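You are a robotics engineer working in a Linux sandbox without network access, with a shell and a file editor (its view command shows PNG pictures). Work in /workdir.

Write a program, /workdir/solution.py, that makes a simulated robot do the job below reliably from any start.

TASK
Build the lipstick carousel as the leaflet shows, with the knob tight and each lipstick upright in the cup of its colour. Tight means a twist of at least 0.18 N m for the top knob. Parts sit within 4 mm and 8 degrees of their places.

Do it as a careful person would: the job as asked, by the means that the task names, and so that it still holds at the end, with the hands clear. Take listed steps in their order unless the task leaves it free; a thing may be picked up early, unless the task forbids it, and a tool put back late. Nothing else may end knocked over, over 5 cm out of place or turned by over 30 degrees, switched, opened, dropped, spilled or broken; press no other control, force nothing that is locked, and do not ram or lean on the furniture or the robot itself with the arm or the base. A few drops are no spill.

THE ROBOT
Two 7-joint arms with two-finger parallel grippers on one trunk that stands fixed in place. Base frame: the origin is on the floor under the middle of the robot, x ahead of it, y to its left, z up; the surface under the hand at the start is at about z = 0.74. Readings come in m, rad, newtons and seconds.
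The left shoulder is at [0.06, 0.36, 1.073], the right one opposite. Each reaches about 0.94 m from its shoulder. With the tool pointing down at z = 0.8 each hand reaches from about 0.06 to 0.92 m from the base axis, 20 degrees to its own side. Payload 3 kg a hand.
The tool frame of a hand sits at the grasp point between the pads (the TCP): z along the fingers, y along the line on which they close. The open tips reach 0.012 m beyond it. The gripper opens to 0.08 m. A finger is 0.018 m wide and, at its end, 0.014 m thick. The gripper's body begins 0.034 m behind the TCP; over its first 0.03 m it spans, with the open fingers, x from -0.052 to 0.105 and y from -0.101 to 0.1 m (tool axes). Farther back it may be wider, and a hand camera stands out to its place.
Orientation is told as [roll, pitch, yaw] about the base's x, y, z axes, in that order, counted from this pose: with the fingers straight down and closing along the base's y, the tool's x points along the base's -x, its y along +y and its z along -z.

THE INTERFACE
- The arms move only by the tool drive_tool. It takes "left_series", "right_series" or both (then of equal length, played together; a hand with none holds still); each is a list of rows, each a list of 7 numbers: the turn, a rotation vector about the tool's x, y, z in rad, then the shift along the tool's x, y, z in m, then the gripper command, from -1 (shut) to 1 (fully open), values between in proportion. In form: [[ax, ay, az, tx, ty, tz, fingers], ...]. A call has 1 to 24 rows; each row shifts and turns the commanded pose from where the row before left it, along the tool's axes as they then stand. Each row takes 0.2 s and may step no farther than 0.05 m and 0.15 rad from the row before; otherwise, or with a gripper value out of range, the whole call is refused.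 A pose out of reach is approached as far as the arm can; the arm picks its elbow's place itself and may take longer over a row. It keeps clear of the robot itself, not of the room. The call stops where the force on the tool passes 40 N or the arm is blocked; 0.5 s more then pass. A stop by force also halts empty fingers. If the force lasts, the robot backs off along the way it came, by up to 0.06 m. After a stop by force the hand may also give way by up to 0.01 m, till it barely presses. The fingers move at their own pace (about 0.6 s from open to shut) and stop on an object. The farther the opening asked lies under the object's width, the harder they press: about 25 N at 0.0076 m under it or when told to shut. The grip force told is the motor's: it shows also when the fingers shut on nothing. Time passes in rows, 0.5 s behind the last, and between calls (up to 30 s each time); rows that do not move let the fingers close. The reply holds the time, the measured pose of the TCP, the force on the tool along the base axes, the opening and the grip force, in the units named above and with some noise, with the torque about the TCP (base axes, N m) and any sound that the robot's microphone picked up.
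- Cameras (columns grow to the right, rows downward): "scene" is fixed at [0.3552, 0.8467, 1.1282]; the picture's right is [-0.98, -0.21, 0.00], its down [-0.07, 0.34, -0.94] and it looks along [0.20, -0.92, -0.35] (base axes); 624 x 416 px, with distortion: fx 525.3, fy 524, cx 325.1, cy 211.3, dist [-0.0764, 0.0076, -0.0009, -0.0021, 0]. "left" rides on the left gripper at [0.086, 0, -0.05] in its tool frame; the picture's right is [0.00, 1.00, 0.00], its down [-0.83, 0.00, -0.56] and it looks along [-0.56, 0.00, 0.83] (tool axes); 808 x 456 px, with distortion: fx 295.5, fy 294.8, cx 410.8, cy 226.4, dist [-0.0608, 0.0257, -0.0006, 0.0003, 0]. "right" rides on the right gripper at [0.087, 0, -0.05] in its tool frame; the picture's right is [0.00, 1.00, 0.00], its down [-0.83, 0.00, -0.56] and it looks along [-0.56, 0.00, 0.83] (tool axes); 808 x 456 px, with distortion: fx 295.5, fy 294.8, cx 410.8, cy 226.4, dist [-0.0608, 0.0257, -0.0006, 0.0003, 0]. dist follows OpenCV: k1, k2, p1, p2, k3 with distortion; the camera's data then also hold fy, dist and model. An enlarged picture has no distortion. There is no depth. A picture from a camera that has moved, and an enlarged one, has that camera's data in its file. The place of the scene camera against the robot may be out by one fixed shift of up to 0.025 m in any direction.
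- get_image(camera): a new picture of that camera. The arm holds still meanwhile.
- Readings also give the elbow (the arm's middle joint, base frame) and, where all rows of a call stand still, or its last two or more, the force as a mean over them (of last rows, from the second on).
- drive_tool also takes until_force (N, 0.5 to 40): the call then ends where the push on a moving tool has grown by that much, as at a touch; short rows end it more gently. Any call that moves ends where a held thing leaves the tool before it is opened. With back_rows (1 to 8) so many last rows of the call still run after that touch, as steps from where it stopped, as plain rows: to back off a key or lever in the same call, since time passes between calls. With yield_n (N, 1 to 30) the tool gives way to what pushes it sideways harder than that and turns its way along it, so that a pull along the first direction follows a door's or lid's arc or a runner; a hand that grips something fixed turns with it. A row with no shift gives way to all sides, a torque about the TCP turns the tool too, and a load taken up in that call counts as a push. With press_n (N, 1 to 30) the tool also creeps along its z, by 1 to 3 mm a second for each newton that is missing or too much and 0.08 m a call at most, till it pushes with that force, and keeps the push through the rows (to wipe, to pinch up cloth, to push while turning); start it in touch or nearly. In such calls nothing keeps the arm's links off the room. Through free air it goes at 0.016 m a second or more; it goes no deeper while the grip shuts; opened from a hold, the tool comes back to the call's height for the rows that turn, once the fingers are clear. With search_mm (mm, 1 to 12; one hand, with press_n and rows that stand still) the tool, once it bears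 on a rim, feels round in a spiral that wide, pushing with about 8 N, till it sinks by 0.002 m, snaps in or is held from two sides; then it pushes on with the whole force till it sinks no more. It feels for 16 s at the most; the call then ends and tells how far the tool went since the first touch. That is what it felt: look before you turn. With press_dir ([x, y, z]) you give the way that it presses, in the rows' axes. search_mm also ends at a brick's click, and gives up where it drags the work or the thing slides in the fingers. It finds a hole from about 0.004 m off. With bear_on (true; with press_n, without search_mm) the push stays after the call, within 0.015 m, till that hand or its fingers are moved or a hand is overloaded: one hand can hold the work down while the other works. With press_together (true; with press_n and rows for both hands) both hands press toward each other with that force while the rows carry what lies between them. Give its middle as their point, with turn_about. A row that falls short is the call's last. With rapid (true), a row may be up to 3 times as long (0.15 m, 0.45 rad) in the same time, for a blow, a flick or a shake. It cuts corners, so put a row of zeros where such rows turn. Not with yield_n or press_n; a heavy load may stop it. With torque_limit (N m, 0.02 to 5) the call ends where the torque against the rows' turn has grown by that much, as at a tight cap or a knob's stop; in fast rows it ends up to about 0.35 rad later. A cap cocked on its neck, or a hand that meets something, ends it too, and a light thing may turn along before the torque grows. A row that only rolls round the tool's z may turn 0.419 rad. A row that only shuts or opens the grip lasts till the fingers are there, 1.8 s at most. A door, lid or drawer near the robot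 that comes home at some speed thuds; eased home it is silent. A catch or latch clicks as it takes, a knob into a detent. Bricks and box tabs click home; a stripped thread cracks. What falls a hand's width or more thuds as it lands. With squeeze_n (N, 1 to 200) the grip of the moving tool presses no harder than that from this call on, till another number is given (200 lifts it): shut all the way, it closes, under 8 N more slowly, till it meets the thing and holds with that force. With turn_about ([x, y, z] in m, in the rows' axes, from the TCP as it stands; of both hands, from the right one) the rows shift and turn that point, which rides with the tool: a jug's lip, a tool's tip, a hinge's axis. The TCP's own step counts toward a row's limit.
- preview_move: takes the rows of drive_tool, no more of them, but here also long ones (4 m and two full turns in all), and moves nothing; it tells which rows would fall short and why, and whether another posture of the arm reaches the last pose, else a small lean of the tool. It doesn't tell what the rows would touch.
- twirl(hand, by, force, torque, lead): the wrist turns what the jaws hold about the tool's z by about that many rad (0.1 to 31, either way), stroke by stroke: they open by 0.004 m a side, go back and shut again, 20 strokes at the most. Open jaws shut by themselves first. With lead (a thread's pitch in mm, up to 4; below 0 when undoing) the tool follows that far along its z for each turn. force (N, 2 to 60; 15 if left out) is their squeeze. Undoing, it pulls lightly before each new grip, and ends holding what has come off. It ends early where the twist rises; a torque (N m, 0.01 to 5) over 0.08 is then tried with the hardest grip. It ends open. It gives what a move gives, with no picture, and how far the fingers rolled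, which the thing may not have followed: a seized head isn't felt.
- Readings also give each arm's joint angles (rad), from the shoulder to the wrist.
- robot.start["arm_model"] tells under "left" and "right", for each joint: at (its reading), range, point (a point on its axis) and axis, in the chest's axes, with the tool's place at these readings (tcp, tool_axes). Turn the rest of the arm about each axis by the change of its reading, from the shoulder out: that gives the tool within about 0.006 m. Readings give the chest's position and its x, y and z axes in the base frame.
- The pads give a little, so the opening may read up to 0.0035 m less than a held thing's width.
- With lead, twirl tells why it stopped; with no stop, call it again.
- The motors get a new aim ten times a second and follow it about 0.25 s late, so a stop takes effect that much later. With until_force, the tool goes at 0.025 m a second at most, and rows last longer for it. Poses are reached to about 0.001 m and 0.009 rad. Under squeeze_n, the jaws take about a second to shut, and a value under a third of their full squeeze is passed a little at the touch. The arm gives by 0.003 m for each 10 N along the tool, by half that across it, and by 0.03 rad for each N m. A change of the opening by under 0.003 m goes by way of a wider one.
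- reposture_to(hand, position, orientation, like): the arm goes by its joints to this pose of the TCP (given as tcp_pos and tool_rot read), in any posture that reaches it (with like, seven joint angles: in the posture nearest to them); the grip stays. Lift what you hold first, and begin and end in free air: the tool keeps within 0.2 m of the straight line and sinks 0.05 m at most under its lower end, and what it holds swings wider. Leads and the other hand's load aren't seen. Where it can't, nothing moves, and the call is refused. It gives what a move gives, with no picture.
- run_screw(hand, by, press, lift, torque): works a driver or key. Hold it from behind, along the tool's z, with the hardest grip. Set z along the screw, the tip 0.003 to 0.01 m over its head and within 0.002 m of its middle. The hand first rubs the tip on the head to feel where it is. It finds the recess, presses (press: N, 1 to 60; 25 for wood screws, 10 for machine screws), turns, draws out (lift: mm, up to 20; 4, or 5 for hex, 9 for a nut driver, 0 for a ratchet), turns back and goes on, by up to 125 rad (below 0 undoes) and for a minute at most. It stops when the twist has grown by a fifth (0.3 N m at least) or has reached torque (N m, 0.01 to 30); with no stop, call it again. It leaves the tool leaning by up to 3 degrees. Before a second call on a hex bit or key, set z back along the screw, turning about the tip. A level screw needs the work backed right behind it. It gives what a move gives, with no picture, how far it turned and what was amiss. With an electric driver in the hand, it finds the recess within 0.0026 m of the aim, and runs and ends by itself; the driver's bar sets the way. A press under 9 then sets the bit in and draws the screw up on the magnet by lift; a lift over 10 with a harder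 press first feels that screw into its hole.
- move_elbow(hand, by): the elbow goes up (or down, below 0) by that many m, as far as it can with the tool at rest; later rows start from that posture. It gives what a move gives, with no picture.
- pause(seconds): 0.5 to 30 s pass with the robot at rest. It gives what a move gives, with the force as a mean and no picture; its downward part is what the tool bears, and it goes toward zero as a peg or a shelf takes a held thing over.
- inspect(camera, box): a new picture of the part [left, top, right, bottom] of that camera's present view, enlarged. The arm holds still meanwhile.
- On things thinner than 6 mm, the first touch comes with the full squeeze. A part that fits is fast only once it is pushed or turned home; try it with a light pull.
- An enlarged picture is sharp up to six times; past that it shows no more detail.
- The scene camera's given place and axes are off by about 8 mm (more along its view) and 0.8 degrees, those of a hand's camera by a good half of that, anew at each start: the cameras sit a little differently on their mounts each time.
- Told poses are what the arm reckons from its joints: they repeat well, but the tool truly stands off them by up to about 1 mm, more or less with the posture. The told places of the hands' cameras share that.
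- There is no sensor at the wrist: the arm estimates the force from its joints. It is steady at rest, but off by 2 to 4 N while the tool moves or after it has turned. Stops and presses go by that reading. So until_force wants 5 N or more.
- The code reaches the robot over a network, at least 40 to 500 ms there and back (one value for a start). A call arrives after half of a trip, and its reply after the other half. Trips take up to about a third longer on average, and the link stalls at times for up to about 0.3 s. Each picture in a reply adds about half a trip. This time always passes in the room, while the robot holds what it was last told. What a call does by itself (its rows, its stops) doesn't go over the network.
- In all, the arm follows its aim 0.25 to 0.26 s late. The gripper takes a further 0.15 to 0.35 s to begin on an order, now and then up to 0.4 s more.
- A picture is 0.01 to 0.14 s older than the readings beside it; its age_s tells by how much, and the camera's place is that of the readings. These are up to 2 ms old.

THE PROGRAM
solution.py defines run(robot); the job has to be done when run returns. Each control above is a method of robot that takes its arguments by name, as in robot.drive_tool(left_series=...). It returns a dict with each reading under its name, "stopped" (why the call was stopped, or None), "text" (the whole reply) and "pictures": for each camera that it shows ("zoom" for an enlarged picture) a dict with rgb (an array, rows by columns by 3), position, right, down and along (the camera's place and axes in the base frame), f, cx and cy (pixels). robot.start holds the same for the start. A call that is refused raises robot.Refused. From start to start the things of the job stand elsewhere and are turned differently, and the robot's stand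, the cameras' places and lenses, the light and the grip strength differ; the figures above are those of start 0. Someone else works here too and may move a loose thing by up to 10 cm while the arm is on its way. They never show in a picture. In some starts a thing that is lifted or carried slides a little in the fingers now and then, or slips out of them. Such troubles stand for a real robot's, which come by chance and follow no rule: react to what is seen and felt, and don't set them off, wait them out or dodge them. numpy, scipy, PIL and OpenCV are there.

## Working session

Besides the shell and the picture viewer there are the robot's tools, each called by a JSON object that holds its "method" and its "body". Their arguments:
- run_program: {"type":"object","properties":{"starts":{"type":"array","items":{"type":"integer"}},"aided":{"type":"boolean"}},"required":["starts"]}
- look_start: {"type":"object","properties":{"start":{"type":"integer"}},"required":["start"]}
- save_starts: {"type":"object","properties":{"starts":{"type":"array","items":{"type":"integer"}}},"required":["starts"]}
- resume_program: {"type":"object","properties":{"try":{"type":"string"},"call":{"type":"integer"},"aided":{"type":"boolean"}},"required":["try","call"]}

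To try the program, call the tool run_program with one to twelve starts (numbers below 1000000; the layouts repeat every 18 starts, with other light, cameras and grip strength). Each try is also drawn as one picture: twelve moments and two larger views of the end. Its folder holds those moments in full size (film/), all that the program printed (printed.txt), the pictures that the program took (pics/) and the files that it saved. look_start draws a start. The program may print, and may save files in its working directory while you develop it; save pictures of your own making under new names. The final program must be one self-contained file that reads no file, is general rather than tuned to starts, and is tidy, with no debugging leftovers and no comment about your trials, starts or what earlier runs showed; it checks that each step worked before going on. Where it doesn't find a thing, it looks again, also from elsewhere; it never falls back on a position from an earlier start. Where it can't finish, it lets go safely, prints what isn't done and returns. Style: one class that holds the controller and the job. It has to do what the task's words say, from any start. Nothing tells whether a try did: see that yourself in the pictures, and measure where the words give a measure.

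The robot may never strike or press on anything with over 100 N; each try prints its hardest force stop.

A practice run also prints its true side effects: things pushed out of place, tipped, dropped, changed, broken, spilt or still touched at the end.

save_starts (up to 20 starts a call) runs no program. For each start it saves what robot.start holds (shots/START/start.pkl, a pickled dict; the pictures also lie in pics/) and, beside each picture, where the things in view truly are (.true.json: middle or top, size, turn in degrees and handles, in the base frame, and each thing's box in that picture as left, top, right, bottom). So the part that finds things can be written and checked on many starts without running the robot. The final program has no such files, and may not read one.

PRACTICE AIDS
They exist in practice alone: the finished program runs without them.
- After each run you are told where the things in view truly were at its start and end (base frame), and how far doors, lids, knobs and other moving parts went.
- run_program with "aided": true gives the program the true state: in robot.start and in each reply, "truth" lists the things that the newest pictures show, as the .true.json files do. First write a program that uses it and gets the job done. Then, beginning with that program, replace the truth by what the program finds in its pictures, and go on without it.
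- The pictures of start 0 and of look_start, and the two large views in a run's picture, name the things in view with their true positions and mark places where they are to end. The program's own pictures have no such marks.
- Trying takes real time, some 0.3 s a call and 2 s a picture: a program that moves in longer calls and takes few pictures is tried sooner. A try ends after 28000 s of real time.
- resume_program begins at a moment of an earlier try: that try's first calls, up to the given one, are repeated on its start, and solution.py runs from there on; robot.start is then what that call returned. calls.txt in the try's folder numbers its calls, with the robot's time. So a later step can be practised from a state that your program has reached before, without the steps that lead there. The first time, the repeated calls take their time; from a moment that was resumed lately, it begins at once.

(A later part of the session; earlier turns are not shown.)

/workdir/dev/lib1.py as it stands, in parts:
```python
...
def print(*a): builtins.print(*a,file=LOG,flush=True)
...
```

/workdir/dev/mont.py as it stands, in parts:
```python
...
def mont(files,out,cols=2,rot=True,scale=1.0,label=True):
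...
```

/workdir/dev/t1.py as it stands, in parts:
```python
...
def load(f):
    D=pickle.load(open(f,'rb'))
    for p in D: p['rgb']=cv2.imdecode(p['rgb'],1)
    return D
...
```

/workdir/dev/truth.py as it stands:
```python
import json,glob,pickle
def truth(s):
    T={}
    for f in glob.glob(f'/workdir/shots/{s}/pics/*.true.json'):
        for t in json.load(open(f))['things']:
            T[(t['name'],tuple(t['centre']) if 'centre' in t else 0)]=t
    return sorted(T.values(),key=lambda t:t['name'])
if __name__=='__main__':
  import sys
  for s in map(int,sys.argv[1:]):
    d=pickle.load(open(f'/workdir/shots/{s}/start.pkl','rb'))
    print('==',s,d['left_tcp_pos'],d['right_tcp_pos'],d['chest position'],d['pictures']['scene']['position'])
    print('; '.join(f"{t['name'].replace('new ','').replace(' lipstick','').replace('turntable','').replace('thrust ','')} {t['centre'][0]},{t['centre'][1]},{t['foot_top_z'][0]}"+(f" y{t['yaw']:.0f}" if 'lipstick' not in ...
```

View /workdir/start0/pics/000_scene.png

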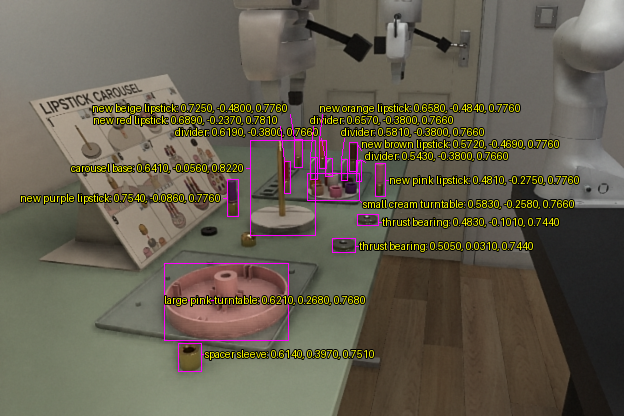

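```bash
cd /workdir && cat solution.py | tail -30; cat dev/t1.py dev/t4.py dev/mont.py; ls runs runs/010_start2; python3 dev/truth.py 0 1 2 3 4 5 6 7 8 9 10 11 12 13 14 15 16 17
```

```text
        for h in s.g: s.g[h]=-1. if s.last[h+'_grip_force']>3 else s.last[h+'_grip_width']/0.04-1
    def show(s,h,tag):
        r=s.last; extra=[l for l in r['text'].split('\n') if not l.startswith(('left_','right_','chest','t:','left joints','right joints'))]
        print(tag,'t',r['t'],r[h+'_tcp_pos'],r[h+'_tool_rot'],'F',r[h+'_force'],'T',r[h+'_wrist_torque'],'w',r[h+'_grip_width'],r[h+'_grip_force'],extra or '')
    def go(s,h,p,R=None,step=0.045,tag=None,**k):
        p0,Ra=s.cmd[h]; p=np.array(p,float)
        if R is None: R=Ra
        rows=s.rows(h,p,R,step,p0=p0,Ra=Ra)
        for i in range(0,len(rows),24):
            s.last=s.r.drive_tool(**{h+'_series':rows[i:i+24]},**k)
            if s.last['stopped']: break
        s.cmd[h]=s.pose(h) if s.last['stopped'] or np.linalg.norm(s.pose(h)[0]-p)>0.004 else (p,R)
        if tag or s.last['stopped']: s.show(h,tag)
        return s.last
    def grip(s,h,w,tag=None,**k):
        s.g[h]=w/0.04-1; s.last=s.r.drive_tool(**{h+'_series':[[0,0,0,0,0,0,s.g[h]]]*2},**k)
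        if tag: s.show(h,tag)
    def truth(s,name):
        r=s.r.inspect(camera='scene',box=[230,100,400,260])
        print([(t['name'],t['centre'],t['yaw'],t['tilt'],t['foot_top_z']) for t in r['truth'] if name in t['name'] or 'base' in t['name']])
def run(robot):
    s=Q(robot); D=[]
    def keep(h,p,tag): 
        p['hand']=h; p['tag']=tag; p['tcp']=s.pose(h); p['width']=s.last[h+'_grip_width']; p['rgb']=cv2.imencode('.png',p['rgb'])[1]; D.append(p)
    s.go('right',[0.35,-0.52,1.06],rpy(0,0,0))
    for h,m in (('left',1),('right',-1)):
        for x,y,d,yaw,sl in [(0.74,0.36,0.38,0,0.45),(0.60,0.27,0.42,-1.5,0.6),(0.72,0.0,0.44,-0.4,0.7),(0.48,0.02,0.36,-0.2,0.35),(0.58,0.22,0.40,1.2,0.5),(0.46,0.36,0.36,0,0.3)]:
            p,R=look_pose([x,m*y,0.74],d,m*yaw,sl)
            s.go(h,p,R,tag='v'); keep(h,s.pic(h),'survey')
    pickle.dump(D,open('D.pkl','wb'))
import pickle,numpy as np,cv2,sys,time
sys.path.insert(0,'dev')
from lib0 import *
from scipy.optimize import least_squares
def load(f):
    D=pickle.load(open(f,'rb'))
    for p in D: p['rgb']=cv2.imdecode(p['rgb'],1)
    return D
def rays(p,uv):
    K=np.array([[p['f'],0,p['cx']],[0,p.get('fy',p['f']),p['cy']],[0,0,1]])
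    x=cv2.undistortPoints(np.asarray(uv,float).reshape(-1,1,2),K,np.asarray(p.get('dist',np.zeros(5)))).reshape(-1,2)
    x=np.c_[x,np.ones(len(x))]; return x/np.linalg.norm(x,axis=1,keepdims=True)
def calib(V):
    sift=cv2.SIFT_create(2500,contrastThreshold=0.015)
    F=[]
    for p in V:
        g=cv2.cvtColor(p['rgb'],cv2.COLOR_RGB2GRAY); g=cv2.createCLAHE(2.0,(4,4)).apply(g)
        k,d=sift.detectAndCompute(g,None); d=np.sqrt(d/d.sum(1,keepdims=True))
        F.append((rays(p,np.array([q.pt for q in k])-0.25),d))
    C=[(p['position'],np.c_[p['right'],p['down'],p['along']]) for p in V]
    def err(x,i,j,a,b):
        dR=Rot.from_rotvec(x[3:]).as_matrix()
        ci=C[i][0]+C[i][1]@x[:3]; cj=C[j][0]+C[j][1]@x[:3]
        a=a@(C[i][1]@dR).T; b=b@(C[j][1]@dR).T; t=cj-ci
        na=np.cross(t,a); nb=np.cross(t,b)
        return (na*b).sum(1)/np.sqrt((na**2).sum(1)+(nb**2).sum(1))
    M=[]
    for i in range(len(V)):
        for j in range(i):
            if np.linalg.norm(C[i][0]-C[j][0])<0.03: continue
            m=[a for a,b in cv2.BFMatcher().knnMatch(F[i][1],F[j][1],k=2) if a.distance<0.8*b.distance]
            if not m: continue
            a=F[i][0][[q.queryIdx for q in m]]; b=F[j][0][[q.trainIdx for q in m]]
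            ok=np.abs(err(np.zeros(6),i,j,a,b))<0.04
            M.append((i,j,a[ok],b[ok]))
    x=np.zeros(6)
    for sc in (0.01,0.003,0.001):
        r=least_squares(lambda x:np.concatenate([err(x,*m) for m in M]),x,loss='cauchy',f_scale=sc,x_scale=0.001); x=r.x
    print([(m[0],m[1],int((np.abs(err(x,*m))<0.002).sum())) for m in M if len(m[2])>20])
    print(np.round(x*1000,2),'+-',np.round(np.sqrt(np.diag(np.linalg.inv(r.jac.T@r.jac)))*0.001*1000,2),np.median(np.abs(r.fun)))
    return x
if __name__=='__main__':
    D=load('runs/006_start18/D.pkl')
    for h in ('left','right'):
        t=time.time(); calib([p for p in D if p['hand']==h and p['tag']=='survey']); print(time.time()-t)
import sys; sys.path.insert(0,'dev')
from t2 import *
v,nv,parts=pickle.load(open('my/geo.pkl','rb'))
def top(p,c,z,half,n,grid):
    q=cam(p,v[:6]); t=(np.arange(n)-n/2)*2*half/n
    y,x=np.meshgrid(c[1]-t,c[0]-t); uv=proj(q,np.dstack([x,y,0*x+z])).astype(np.float32)
    im=np.clip(cv2.remap(p['rgb'],uv[...,0],uv[...,1],2)*1.5,0,255).astype(np.uint8)
    g=np.round(np.arange(-half,half-1e-9,grid)/(2*half/n)+n/2).astype(int)
    im[g,::4]=(0,255,255); im[::4,g]=(0,255,255); return im
Z=lambda t:[p for p in D if p['tag']==t]
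pc=np.array(parts['pink'][0]); cc=parts['cream'][0]
ims=[top(Z('pink')[1],pc+[0.05,0,0],0.768,0.04,520,0.005),top(Z('cream')[2],cc,0.767,0.065,520,0.005),top(Z('cream')[0],cc,0.767,0.065,520,0.005),
top(Z('survey')[1],[0.65,0.23],0.748,0.15,520,0.01),top(Z('survey')[4],[0.65,0.23],0.748,0.15,520,0.01)]
DR=[p for p in load('runs/006_start18/D.pkl') if p['hand']=='right' and p['tag']=='survey']
v[:6]=np.array([2.97,-2.36,-0.54,-1.65,-3.57,-6.1])*1e-3
ims.append(top(DR[1],[0.63,-0.31],0.748,0.15,520,0.01))
mont(ims,'my/a.png',3,0,1)
# leaflet corners from start 0
def ray(f,u):
    import json
    p={k:np.array(x) for k,x in json.load(open(f)).items()}; d=rays(p,[u])[0]; return p['position'],np.c_[p['right'],p['down'],p['along']]@d
def tri(L):
    A=sum(np.eye(3)-np.outer(d,d) for c,d in L); b=sum((np.eye(3)-np.outer(d,d))@c for c,d in L); return np.linalg.solve(A,b).round(4)
a='runs/002_start0/pics/002_left.json'; s='start0/pics/000_scene.json'
print(tri([ray(a,(565,119)),ray(s,(140,268))]),tri([ray(a,(187,120)),ray(s,(239,192))]),tri([ray(a,(571,393)),ray(s,(30,101))]),tri([ray(a,(184,392)),ray(s,(166,75))]))
import sys
from PIL import Image, ImageDraw
def mont(files,out,cols=2,rot=True,scale=1.0,label=True):
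    ims=[Image.open(f) if isinstance(f,str) else Image.fromarray(f) for f in files]
    if rot: ims=[i.rotate(180) for i in ims]
    w=int(max(i.size[0] for i in ims)*scale);h=int(max(i.size[1] for i in ims)*scale)
    W=Image.new('RGB',(w*cols,h*((len(ims)+cols-1)//cols)))
    for k,i in enumerate(ims):
        i=i.convert('RGB').resize((int(i.size[0]*scale),int(i.size[1]*scale)),Image.LANCZOS)
        if label and isinstance(files[k],str): ImageDraw.Draw(i).text((3,3),files[k].split('/')[-1],fill=(255,255,0))
        W.paste(i,(w*(k%cols),h*(k//cols)))
    W.save(out)
if __name__=='__main__':
    mont(sys.argv[5:],sys.argv[1],int(sys.argv[2]),int(sys.argv[3]),float(sys.argv[4]))
runs:
002_start0
003_start0
005_start0
006_start18
007_start18
008_start18
009_start18
010_start1005
010_start14
010_start16
010_start2
010_start4
010_start7

runs/010_start2:
D.pkl
calls.txt
film
film.png
log.txt
pics
printed.txt
solution.py
== 0 [0.55, 0.1999, 1.014] [0.4489, -0.3019, 1.0003] [-0.0001, 0.0, 1.0728] [0.3552 0.8467 1.1282]
carousel base 0.641,-0.056,0.74 y-89; divider 0.543,-0.38,0.745 y-90; divider 0.581,-0.38,0.745 y-90; divider 0.619,-0.38,0.745 y-90; divider 0.657,-0.38,0.745 y-90; large pink  0.621,0.268,0.745 y-92; beige 0.725,-0.48,0.74; brown 0.572,-0.469,0.74; orange 0.658,-0.484,0.74; pink 0.481,-0.275,0.74; purple 0.754,-0.086,0.74; red 0.689,-0.237,0.745; small cream  0.583,-0.258,0.745 y-70; spacer sleeve 0.614,0.397,0.74 y169; bearing 0.505,0.031,0.74; bearing 0.483,-0.101,0.74
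== 1 [0.5141, 0.3251, 1.0246] [0.5847, -0.1724, 1.023] [-0.0, 0.0, 1.0731] [0.2344 0.8088 1.22  ]
carousel base 0.493,0.13,0.74 y-142; divider 0.493,-0.28,0.745 y-90; divider 0.531,-0.28,0.745 y-90; divider 0.569,-0.28,0.745 y-90; divider 0.607,-0.28,0.745 y-90; large pink  0.556,0.39,0.745 y-90; beige 0.711,0.003,0.74; brown 0.56,-0.056,0.74; orange 0.663,-0.395,0.74; pink 0.741,-0.211,0.74; purple 0.723,-0.131,0.74; red 0.515,-0.377,0.74; small cream  0.533,-0.158,0.745 y-70; spacer sleeve 0.556,-0.007,0.74 y-44; bearing 0.646,-0.011,0.74; bearing 0.826,0.338,0.74
== 2 [0.5732, 0.3471, 1.0312] [0.5769, -0.1652, 1.0108] [0.0001, 0.0, 1.0729] [0.0378 1.1598 1.3516]
carousel base 0.468,0.11,0.74 y83; divider 0.393,-0.23,0.745 y-90; divider 0.431,-0.23,0.745 y-90; divider 0.469,-0.23,0.745 y-90; divider 0.507,-0.23,0.745 y-90; large pink  0.466,0.428,0.745 y-92; beige 0.542,-0.354,0.74; brown 0.368,0.035,0.74; orange 0.389,0.24,0.74; pink 0.622,0.012,0.74; purple 0.617,0.239,0.74; red 0.32,-0.307,0.74; small cream  0.468,-0.113,0.745 y-101; spacer sleeve 0.327,0.396,0.74 y-55; bearing 0.557,0.254,0.74; bearing 0.364,0.102,0.74
== 3 [0.535, 0.4373, 1.089] [0.6595, -0.1218, 1.0861] [-0.0, -0.0002, 1.073] [0.1659 0.8749 1.2256]
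carousel base 0.638,0.095,0.74 y114; divider 0.543,-0.23,0.745 y-90; divider 0.581,-0.23,0.745 y-90; divider 0.619,-0.23,0.745 y-90; divider 0.657,-0.23,0.745 y-90; large pink  0.603,0.431,0.745 y-89; beige 0.656,-0.318,0.74; brown 0.779,-0.076,0.74; orange 0.464,-0.05,0.74; pink 0.488,0.085,0.74; purple 0.819,-0.344,0.74; red 0.796,-0.152,0.74; small cream  0.638,-0.11,0.745 y-112; spacer sleeve 0.79,0.414,0.74 y-88; bearing 0.483,0.228,0.74; bearing 0.491,0.147,0.74
== 4 [0.5141, 0.2598, 0.9877] [0.5668, -0.0935, 0.9994] [0.0001, 0.0001, 1.0729] [-0.0388  1.1894  1.1587]
carousel base 0.509,0.062,0.74 y-98; divider 0.493,-0.28,0.745 y-90; divider 0.531,-0.28,0.745 y-90; divider 0.569,-0.28,0.745 y-90; divider 0.607,-0.28,0.745 y-90; large pink  0.581,0.353,0.745 y17; beige 0.838,-0.342,0.74; brown 0.599,-0.04,0.74; orange 0.683,0.198,0.74; pink 0.82,-0.191,0.74; purple 0.647,0.134,0.74; red 0.44,-0.396,0.74; small cream  0.567,-0.166,0.745 y-95; spacer sleeve 0.436,0.294,0.74 y-173; bearing 0.831,0.332,0.74; bearing 0.702,0.131,0.74
== 5 [0.5608, 0.1745, 1.0671] [0.4885, -0.2486, 1.0923] [0.0001, -0.0001, 1.073] [0.2501 0.8137 1.2901]
carousel base 0.661,0.034,0.74 y-86; divider 0.55,-0.267,0.745 y-101; divider 0.587,-0.275,0.745 y-101; divider 0.624,-0.282,0.745 y-101; divider 0.661,-0.289,0.745 y-101; large pink  0.606,0.382,0.745 y-90; beige 0.537,0.015,0.74; brown 0.479,-0.007,0.74; orange 0.485,-0.232,0.74; pink 0.575,-0.393,0.74; purple 0.47,-0.162,0.74; red 0.709,0.165,0.74; small cream  0.612,-0.155,0.745 y-81; spacer sleeve 0.925,0.333,0.74 y-156; bearing 0.505,0.07,0.74; bearing 0.634,0.177,0.74
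== 6 [0.6251, 0.2963, 1.058] [0.5976, -0.3229, 1.0754] [0.0, -0.0, 1.073] [ 0.123  -0.8542  1.1209]
carousel base 0.602,-0.045,0.74 y-13; divider 0.435,-0.473,0.745 y-84; divider 0.473,-0.469,0.745 y-84; divider 0.511,-0.465,0.745 y-84; divider 0.549,-0.46,0.745 y-84; large pink  0.505,0.23,0.745 y-90; beige 0.728,-0.41,0.74; brown 0.68,-0.184,0.74; orange 0.546,-0.192,0.74; pink 0.579,-0.15,0.74; purple 0.75,-0.361,0.74; red 0.557,-0.312,0.745; small cream  0.462,-0.347,0.745 y-64; spacer sleeve 0.39,0.036,0.74 y133; bearing 0.366,0.118,0.74; bearing 0.45,-0.118,0.74
== 7 [0.4803, 0.4956, 1.0659] [0.4085, -0.0401, 1.0955] [-0.0001, 0.0002, 1.0731] [-0.0042  0.8561  1.256 ]
carousel base 0.545,0.075,0.74 y67; divider 0.45,-0.237,0.745 y-86; divider 0.488,-0.235,0.745 y-86; divider 0.526,-0.232,0.745 y-86; divider 0.564,-0.23,0.745 y-86; large pink  0.505,0.43,0.745 y-90; beige 0.612,-0.354,0.74; brown 0.748,-0.181,0.74; orange 0.535,-0.344,0.74; pink 0.434,0.085,0.74; purple 0.66,0.088,0.74; red 0.604,-0.264,0.745; small cream  0.48,-0.128,0.745 y-83; spacer sleeve 0.673,0.291,0.74 y-173; bearing 0.371,0.372,0.74; bearing 0.386,0.178,0.74
== 8 [0.4085, 0.0385, 1.0786] [0.4049, -0.34, 1.0955] [-0.0, -0.0002, 1.0729] [0.1305 1.008  1.408 ]
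carousel base 0.586,-0.082,0.74 y87; divider 0.443,-0.43,0.745 y-90; divider 0.481,-0.43,0.745 y-90; divider 0.519,-0.43,0.745 y-90; divider 0.557,-0.43,0.745 y-90; large pink  0.493,0.28,0.745 y-98; beige 0.673,-0.277,0.74; brown 0.406,-0.124,0.74; orange 0.402,-0.541,0.74; pink 0.552,-0.512,0.74; purple 0.361,-0.311,0.74; red 0.386,-0.452,0.74; small cream  0.483,-0.308,0.745 y-70; spacer sleeve 0.482,-0.156,0.74 y-25; bearing 0.392,-0.068,0.74; bearing 0.758,0.177,0.74
== 9 [0.5971, 0.2371, 1.0853] [0.5112, -0.2022, 1.0183] [0.0002, -0.0002, 1.0729] [0.3339 0.7065 1.2268]
carousel base 0.569,-0.022,0.74 y163; divider 0.599,-0.407,0.745 y-90; divider 0.637,-0.407,0.745 y-90; divider 0.675,-0.406,0.745 y-90; divider 0.713,-0.406,0.745 y-90; large pink  0.656,0.29,0.745 y-91; beige 0.533,-0.375,0.74; brown 0.689,-0.041,0.74; orange 0.59,-0.13,0.74; pink 0.698,-0.111,0.74; purple 0.755,-0.098,0.74; red 0.821,-0.144,0.74; small cream  0.638,-0.285,0.745 y-70; spacer sleeve 0.558,0.086,0.74 y94; bearing 0.69,0.061,0.74; bearing 0.791,-0.031,0.74
== 10 [0.5605, 0.2472, 1.0799] [0.5994, -0.2367, 1.0326] [0.0002, -0.0, 1.073] [-0.0059 -0.7912  1.2717]
carousel base 0.648,-0.018,0.74 y26; divider 0.493,-0.38,0.745 y-90; divider 0.531,-0.38,0.745 y-90; divider 0.569,-0.38,0.745 y-90; divider 0.607,-0.38,0.745 y-90; large pink  0.562,0.274,0.745 y-91; beige 0.531,-0.297,0.745; brown 0.644,-0.327,0.745; orange 0.423,-0.272,0.74; pink 0.44,-0.388,0.74; purple 0.625,-0.5,0.74; red 0.646,-0.237,0.745; small cream  0.464,-0.113,0.74 y112; spacer sleeve 0.617,0.425,0.74 y-20; bearing 0.435,0.176,0.74; bearing 0.468,0.077,0.74
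== 11 [0.5477, 0.2489, 1.0351] [0.5318, -0.2617, 1.0576] [-0.0001, 0.0, 1.0731] [ 0.0018 -0.6147  1.29  ]
carousel base 0.603,0.084,0.74 y80; divider 0.505,-0.275,0.745 y-89; divider 0.543,-0.274,0.745 y-89; divider 0.581,-0.273,0.745 y-89; divider 0.619,-0.273,0.745 y-89; large pink  0.502,0.379,0.745 y-87; beige 0.591,-0.363,0.74; brown 0.698,-0.05,0.74; orange 0.485,0.076,0.74; pink 0.543,-0.371,0.74; purple 0.676,0.197,0.74; red 0.445,0.024,0.74; small cream  0.543,-0.152,0.745 y-69; spacer sleeve 0.472,0.147,0.74 y-95; bearing 0.758,0.427,0.74; bearing 0.499,-0.032,0.74
== 12 [0.4571, 0.2623, 1.0085] [0.5861, -0.1661, 1.0774] [-0.0001, 0.0, 1.0731] [ 0.117  -0.6914  1.2126]
carousel base 0.577,0.017,0.74 y-130; divider 0.493,-0.33,0.745 y-90; divider 0.531,-0.33,0.745 y-90; divider 0.569,-0.33,0.745 y-90; divider 0.607,-0.33,0.745 y-90; large pink  0.583,0.335,0.745 y-90; beige 0.48,-0.104,0.74; brown 0.493,-0.412,0.74; orange 0.421,-0.201,0.74; pink 0.706,-0.062,0.74; purple 0.445,0.022,0.74; red 0.638,-0.236,0.745; small cream  0.533,-0.208,0.745 y-70; spacer sleeve 0.603,0.136,0.74 y-130; bearing 0.712,0.084,0.74; bearing 0.425,0.15,0.74
== 13 [0.5777, 0.2825, 1.0636] [0.5361, -0.227, 1.0548] [-0.0001, -0.0, 1.0731] [0.2154 0.8615 1.3011]
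carousel base 0.672,0.044,0.74 y-83; divider 0.543,-0.28,0.745 y-90; divider 0.581,-0.28,0.745 y-90; divider 0.619,-0.28,0.745 y-90; divider 0.657,-0.28,0.745 y-90; large pink  0.615,0.375,0.745 y-90; beige 0.771,-0.055,0.74; brown 0.542,-0.042,0.74; orange 0.513,0.157,0.74; pink 0.66,-0.414,0.74; purple 0.682,-0.168,0.745; red 0.738,-0.405,0.74; small cream  0.583,-0.158,0.745 y-70; spacer sleeve 0.751,0.205,0.74 y-110; bearing 0.802,0.522,0.74; bearing 0.523,0.077,0.74
== 14 [0.55, 0.1574, 1.0248] [0.6033, -0.2471, 1.0308] [-0.0001, 0.0, 1.0728] [0.2345 0.7576 1.1752]
carousel base 0.651,0.04,0.74 y169; divider 0.543,-0.33,0.745 y-90; divider 0.581,-0.33,0.745 y-90; divider 0.619,-0.33,0.745 y-90; divider 0.657,-0.33,0.745 y-90; large pink  0.599,0.348,0.745 y-90; beige 0.826,-0.233,0.74; brown 0.646,-0.085,0.74; orange 0.539,-0.054,0.74; pink 0.681,-0.422,0.74; purple 0.462,-0.109,0.74; red 0.771,0.044,0.74; small cream  0.583,-0.208,0.745 y-70; spacer sleeve 0.52,0.102,0.74 y-84; bearing 0.501,0.013,0.74; bearing 0.843,0.308,0.74
== 15 [0.6565, 0.1913, 1.003] [0.5925, -0.3686, 1.0357] [0.0, -0.0, 1.0731] [ 0.0106 -0.9095  1.0833]
carousel base 0.292,-0.098,0.74 y-106; divider 0.343,-0.38,0.745 y-90; divider 0.381,-0.38,0.745 y-90; divider 0.419,-0.38,0.745 y-90; divider 0.457,-0.38,0.745 y-90; large pink  0.422,0.302,0.745 y-87; beige 0.481,-0.135,0.74; brown 0.281,-0.49,0.74; orange 0.524,-0.113,0.74; pink 0.436,-0.16,0.74; purple 0.622,-0.409,0.74; red 0.288,-0.398,0.74; small cream  0.378,-0.49,0.74 y6; spacer sleeve 0.671,0.194,0.74 y177; bearing 0.297,0.086,0.74; bearing 0.531,0.015,0.74
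== 16 [0.5834, 0.3805, 1.0732] [0.6142, -0.2387, 1.0906] [0.0001, 0.0, 1.0731] [ 0.0955 -0.9349  1.1375]
carousel base 0.595,0.022,0.74 y36; divider 0.443,-0.33,0.745 y-90; divider 0.481,-0.33,0.745 y-90; divider 0.519,-0.33,0.745 y-90; divider 0.557,-0.33,0.745 y-90; large pink  0.505,0.33,0.745 y-90; beige 0.699,-0.445,0.74; brown 0.586,-0.154,0.745; orange 0.491,-0.268,0.745; pink 0.374,-0.24,0.74; purple 0.374,-0.331,0.74; red 0.488,-0.188,0.745; small cream  0.553,-0.477,0.74 y170; spacer sleeve 0.638,0.272,0.745 y-120; bearing 0.44,0.018,0.74; bearing 0.456,0.149,0.74
== 17 [0.4839, 0.3717, 1.0358] [0.6596, -0.1087, 1.0961] [0.0, 0.0002, 1.0731] [-0.1036 -0.9844  1.4044]
carousel base 0.664,0.022,0.74 y177; divider 0.489,-0.285,0.745 y-88; divider 0.527,-0.284,0.745 y-88; divider 0.565,-0.282,0.745 y-88; divider 0.603,-0.281,0.745 y-88; large pink  0.516,0.425,0.745 y-89; beige 0.754,-0.253,0.74; brown 0.426,-0.195,0.74; orange 0.569,-0.426,0.74; pink 0.426,0.062,0.74; purple 0.541,0.146,0.74; red 0.56,0.087,0.74; small cream  0.582,-0.161,0.745 y-86; spacer sleeve 0.501,0.007,0.74 y75; bearing 0.482,0.071,0.74; bearing 0.698,0.19,0.74
```

```bash
cd /workdir && python3 -c "
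import sys; sys.path.insert(0,'dev')
from t1 import load
from mont import mont
D=load('runs/010_start4/D.pkl')
mont([p['rgb'] for p in D[:6]],'my/a.png',2,1,1)
mont([p['rgb'] for p in D[6:]],'my/b.png',2,1,1)
print(D[0].keys()); print(D[0]['truth'][:2])
"
```

```text
dict_keys(['position', 'right', 'down', 'along', 'f', 'cx', 'cy', 'fy', 'dist', 'model', 'age_s', 'rgb', 'truth', 'hand', 'tag', 'tcp', 'width'])
[{'name': 'carousel base', 'centre': [0.509, 0.062, 0.822], 'size': [0.124, 0.124, 0.164], 'yaw': -98.0, 'tilt': 0, 'foot_top_z': [0.74, 0.904]}, {'name': 'divider', 'centre': [0.493, -0.28, 0.766], 'size': [0.062, 0.004, 0.042], 'yaw': -90.0, 'tilt': 0, 'foot_top_z': [0.745, 0.787]}]
```

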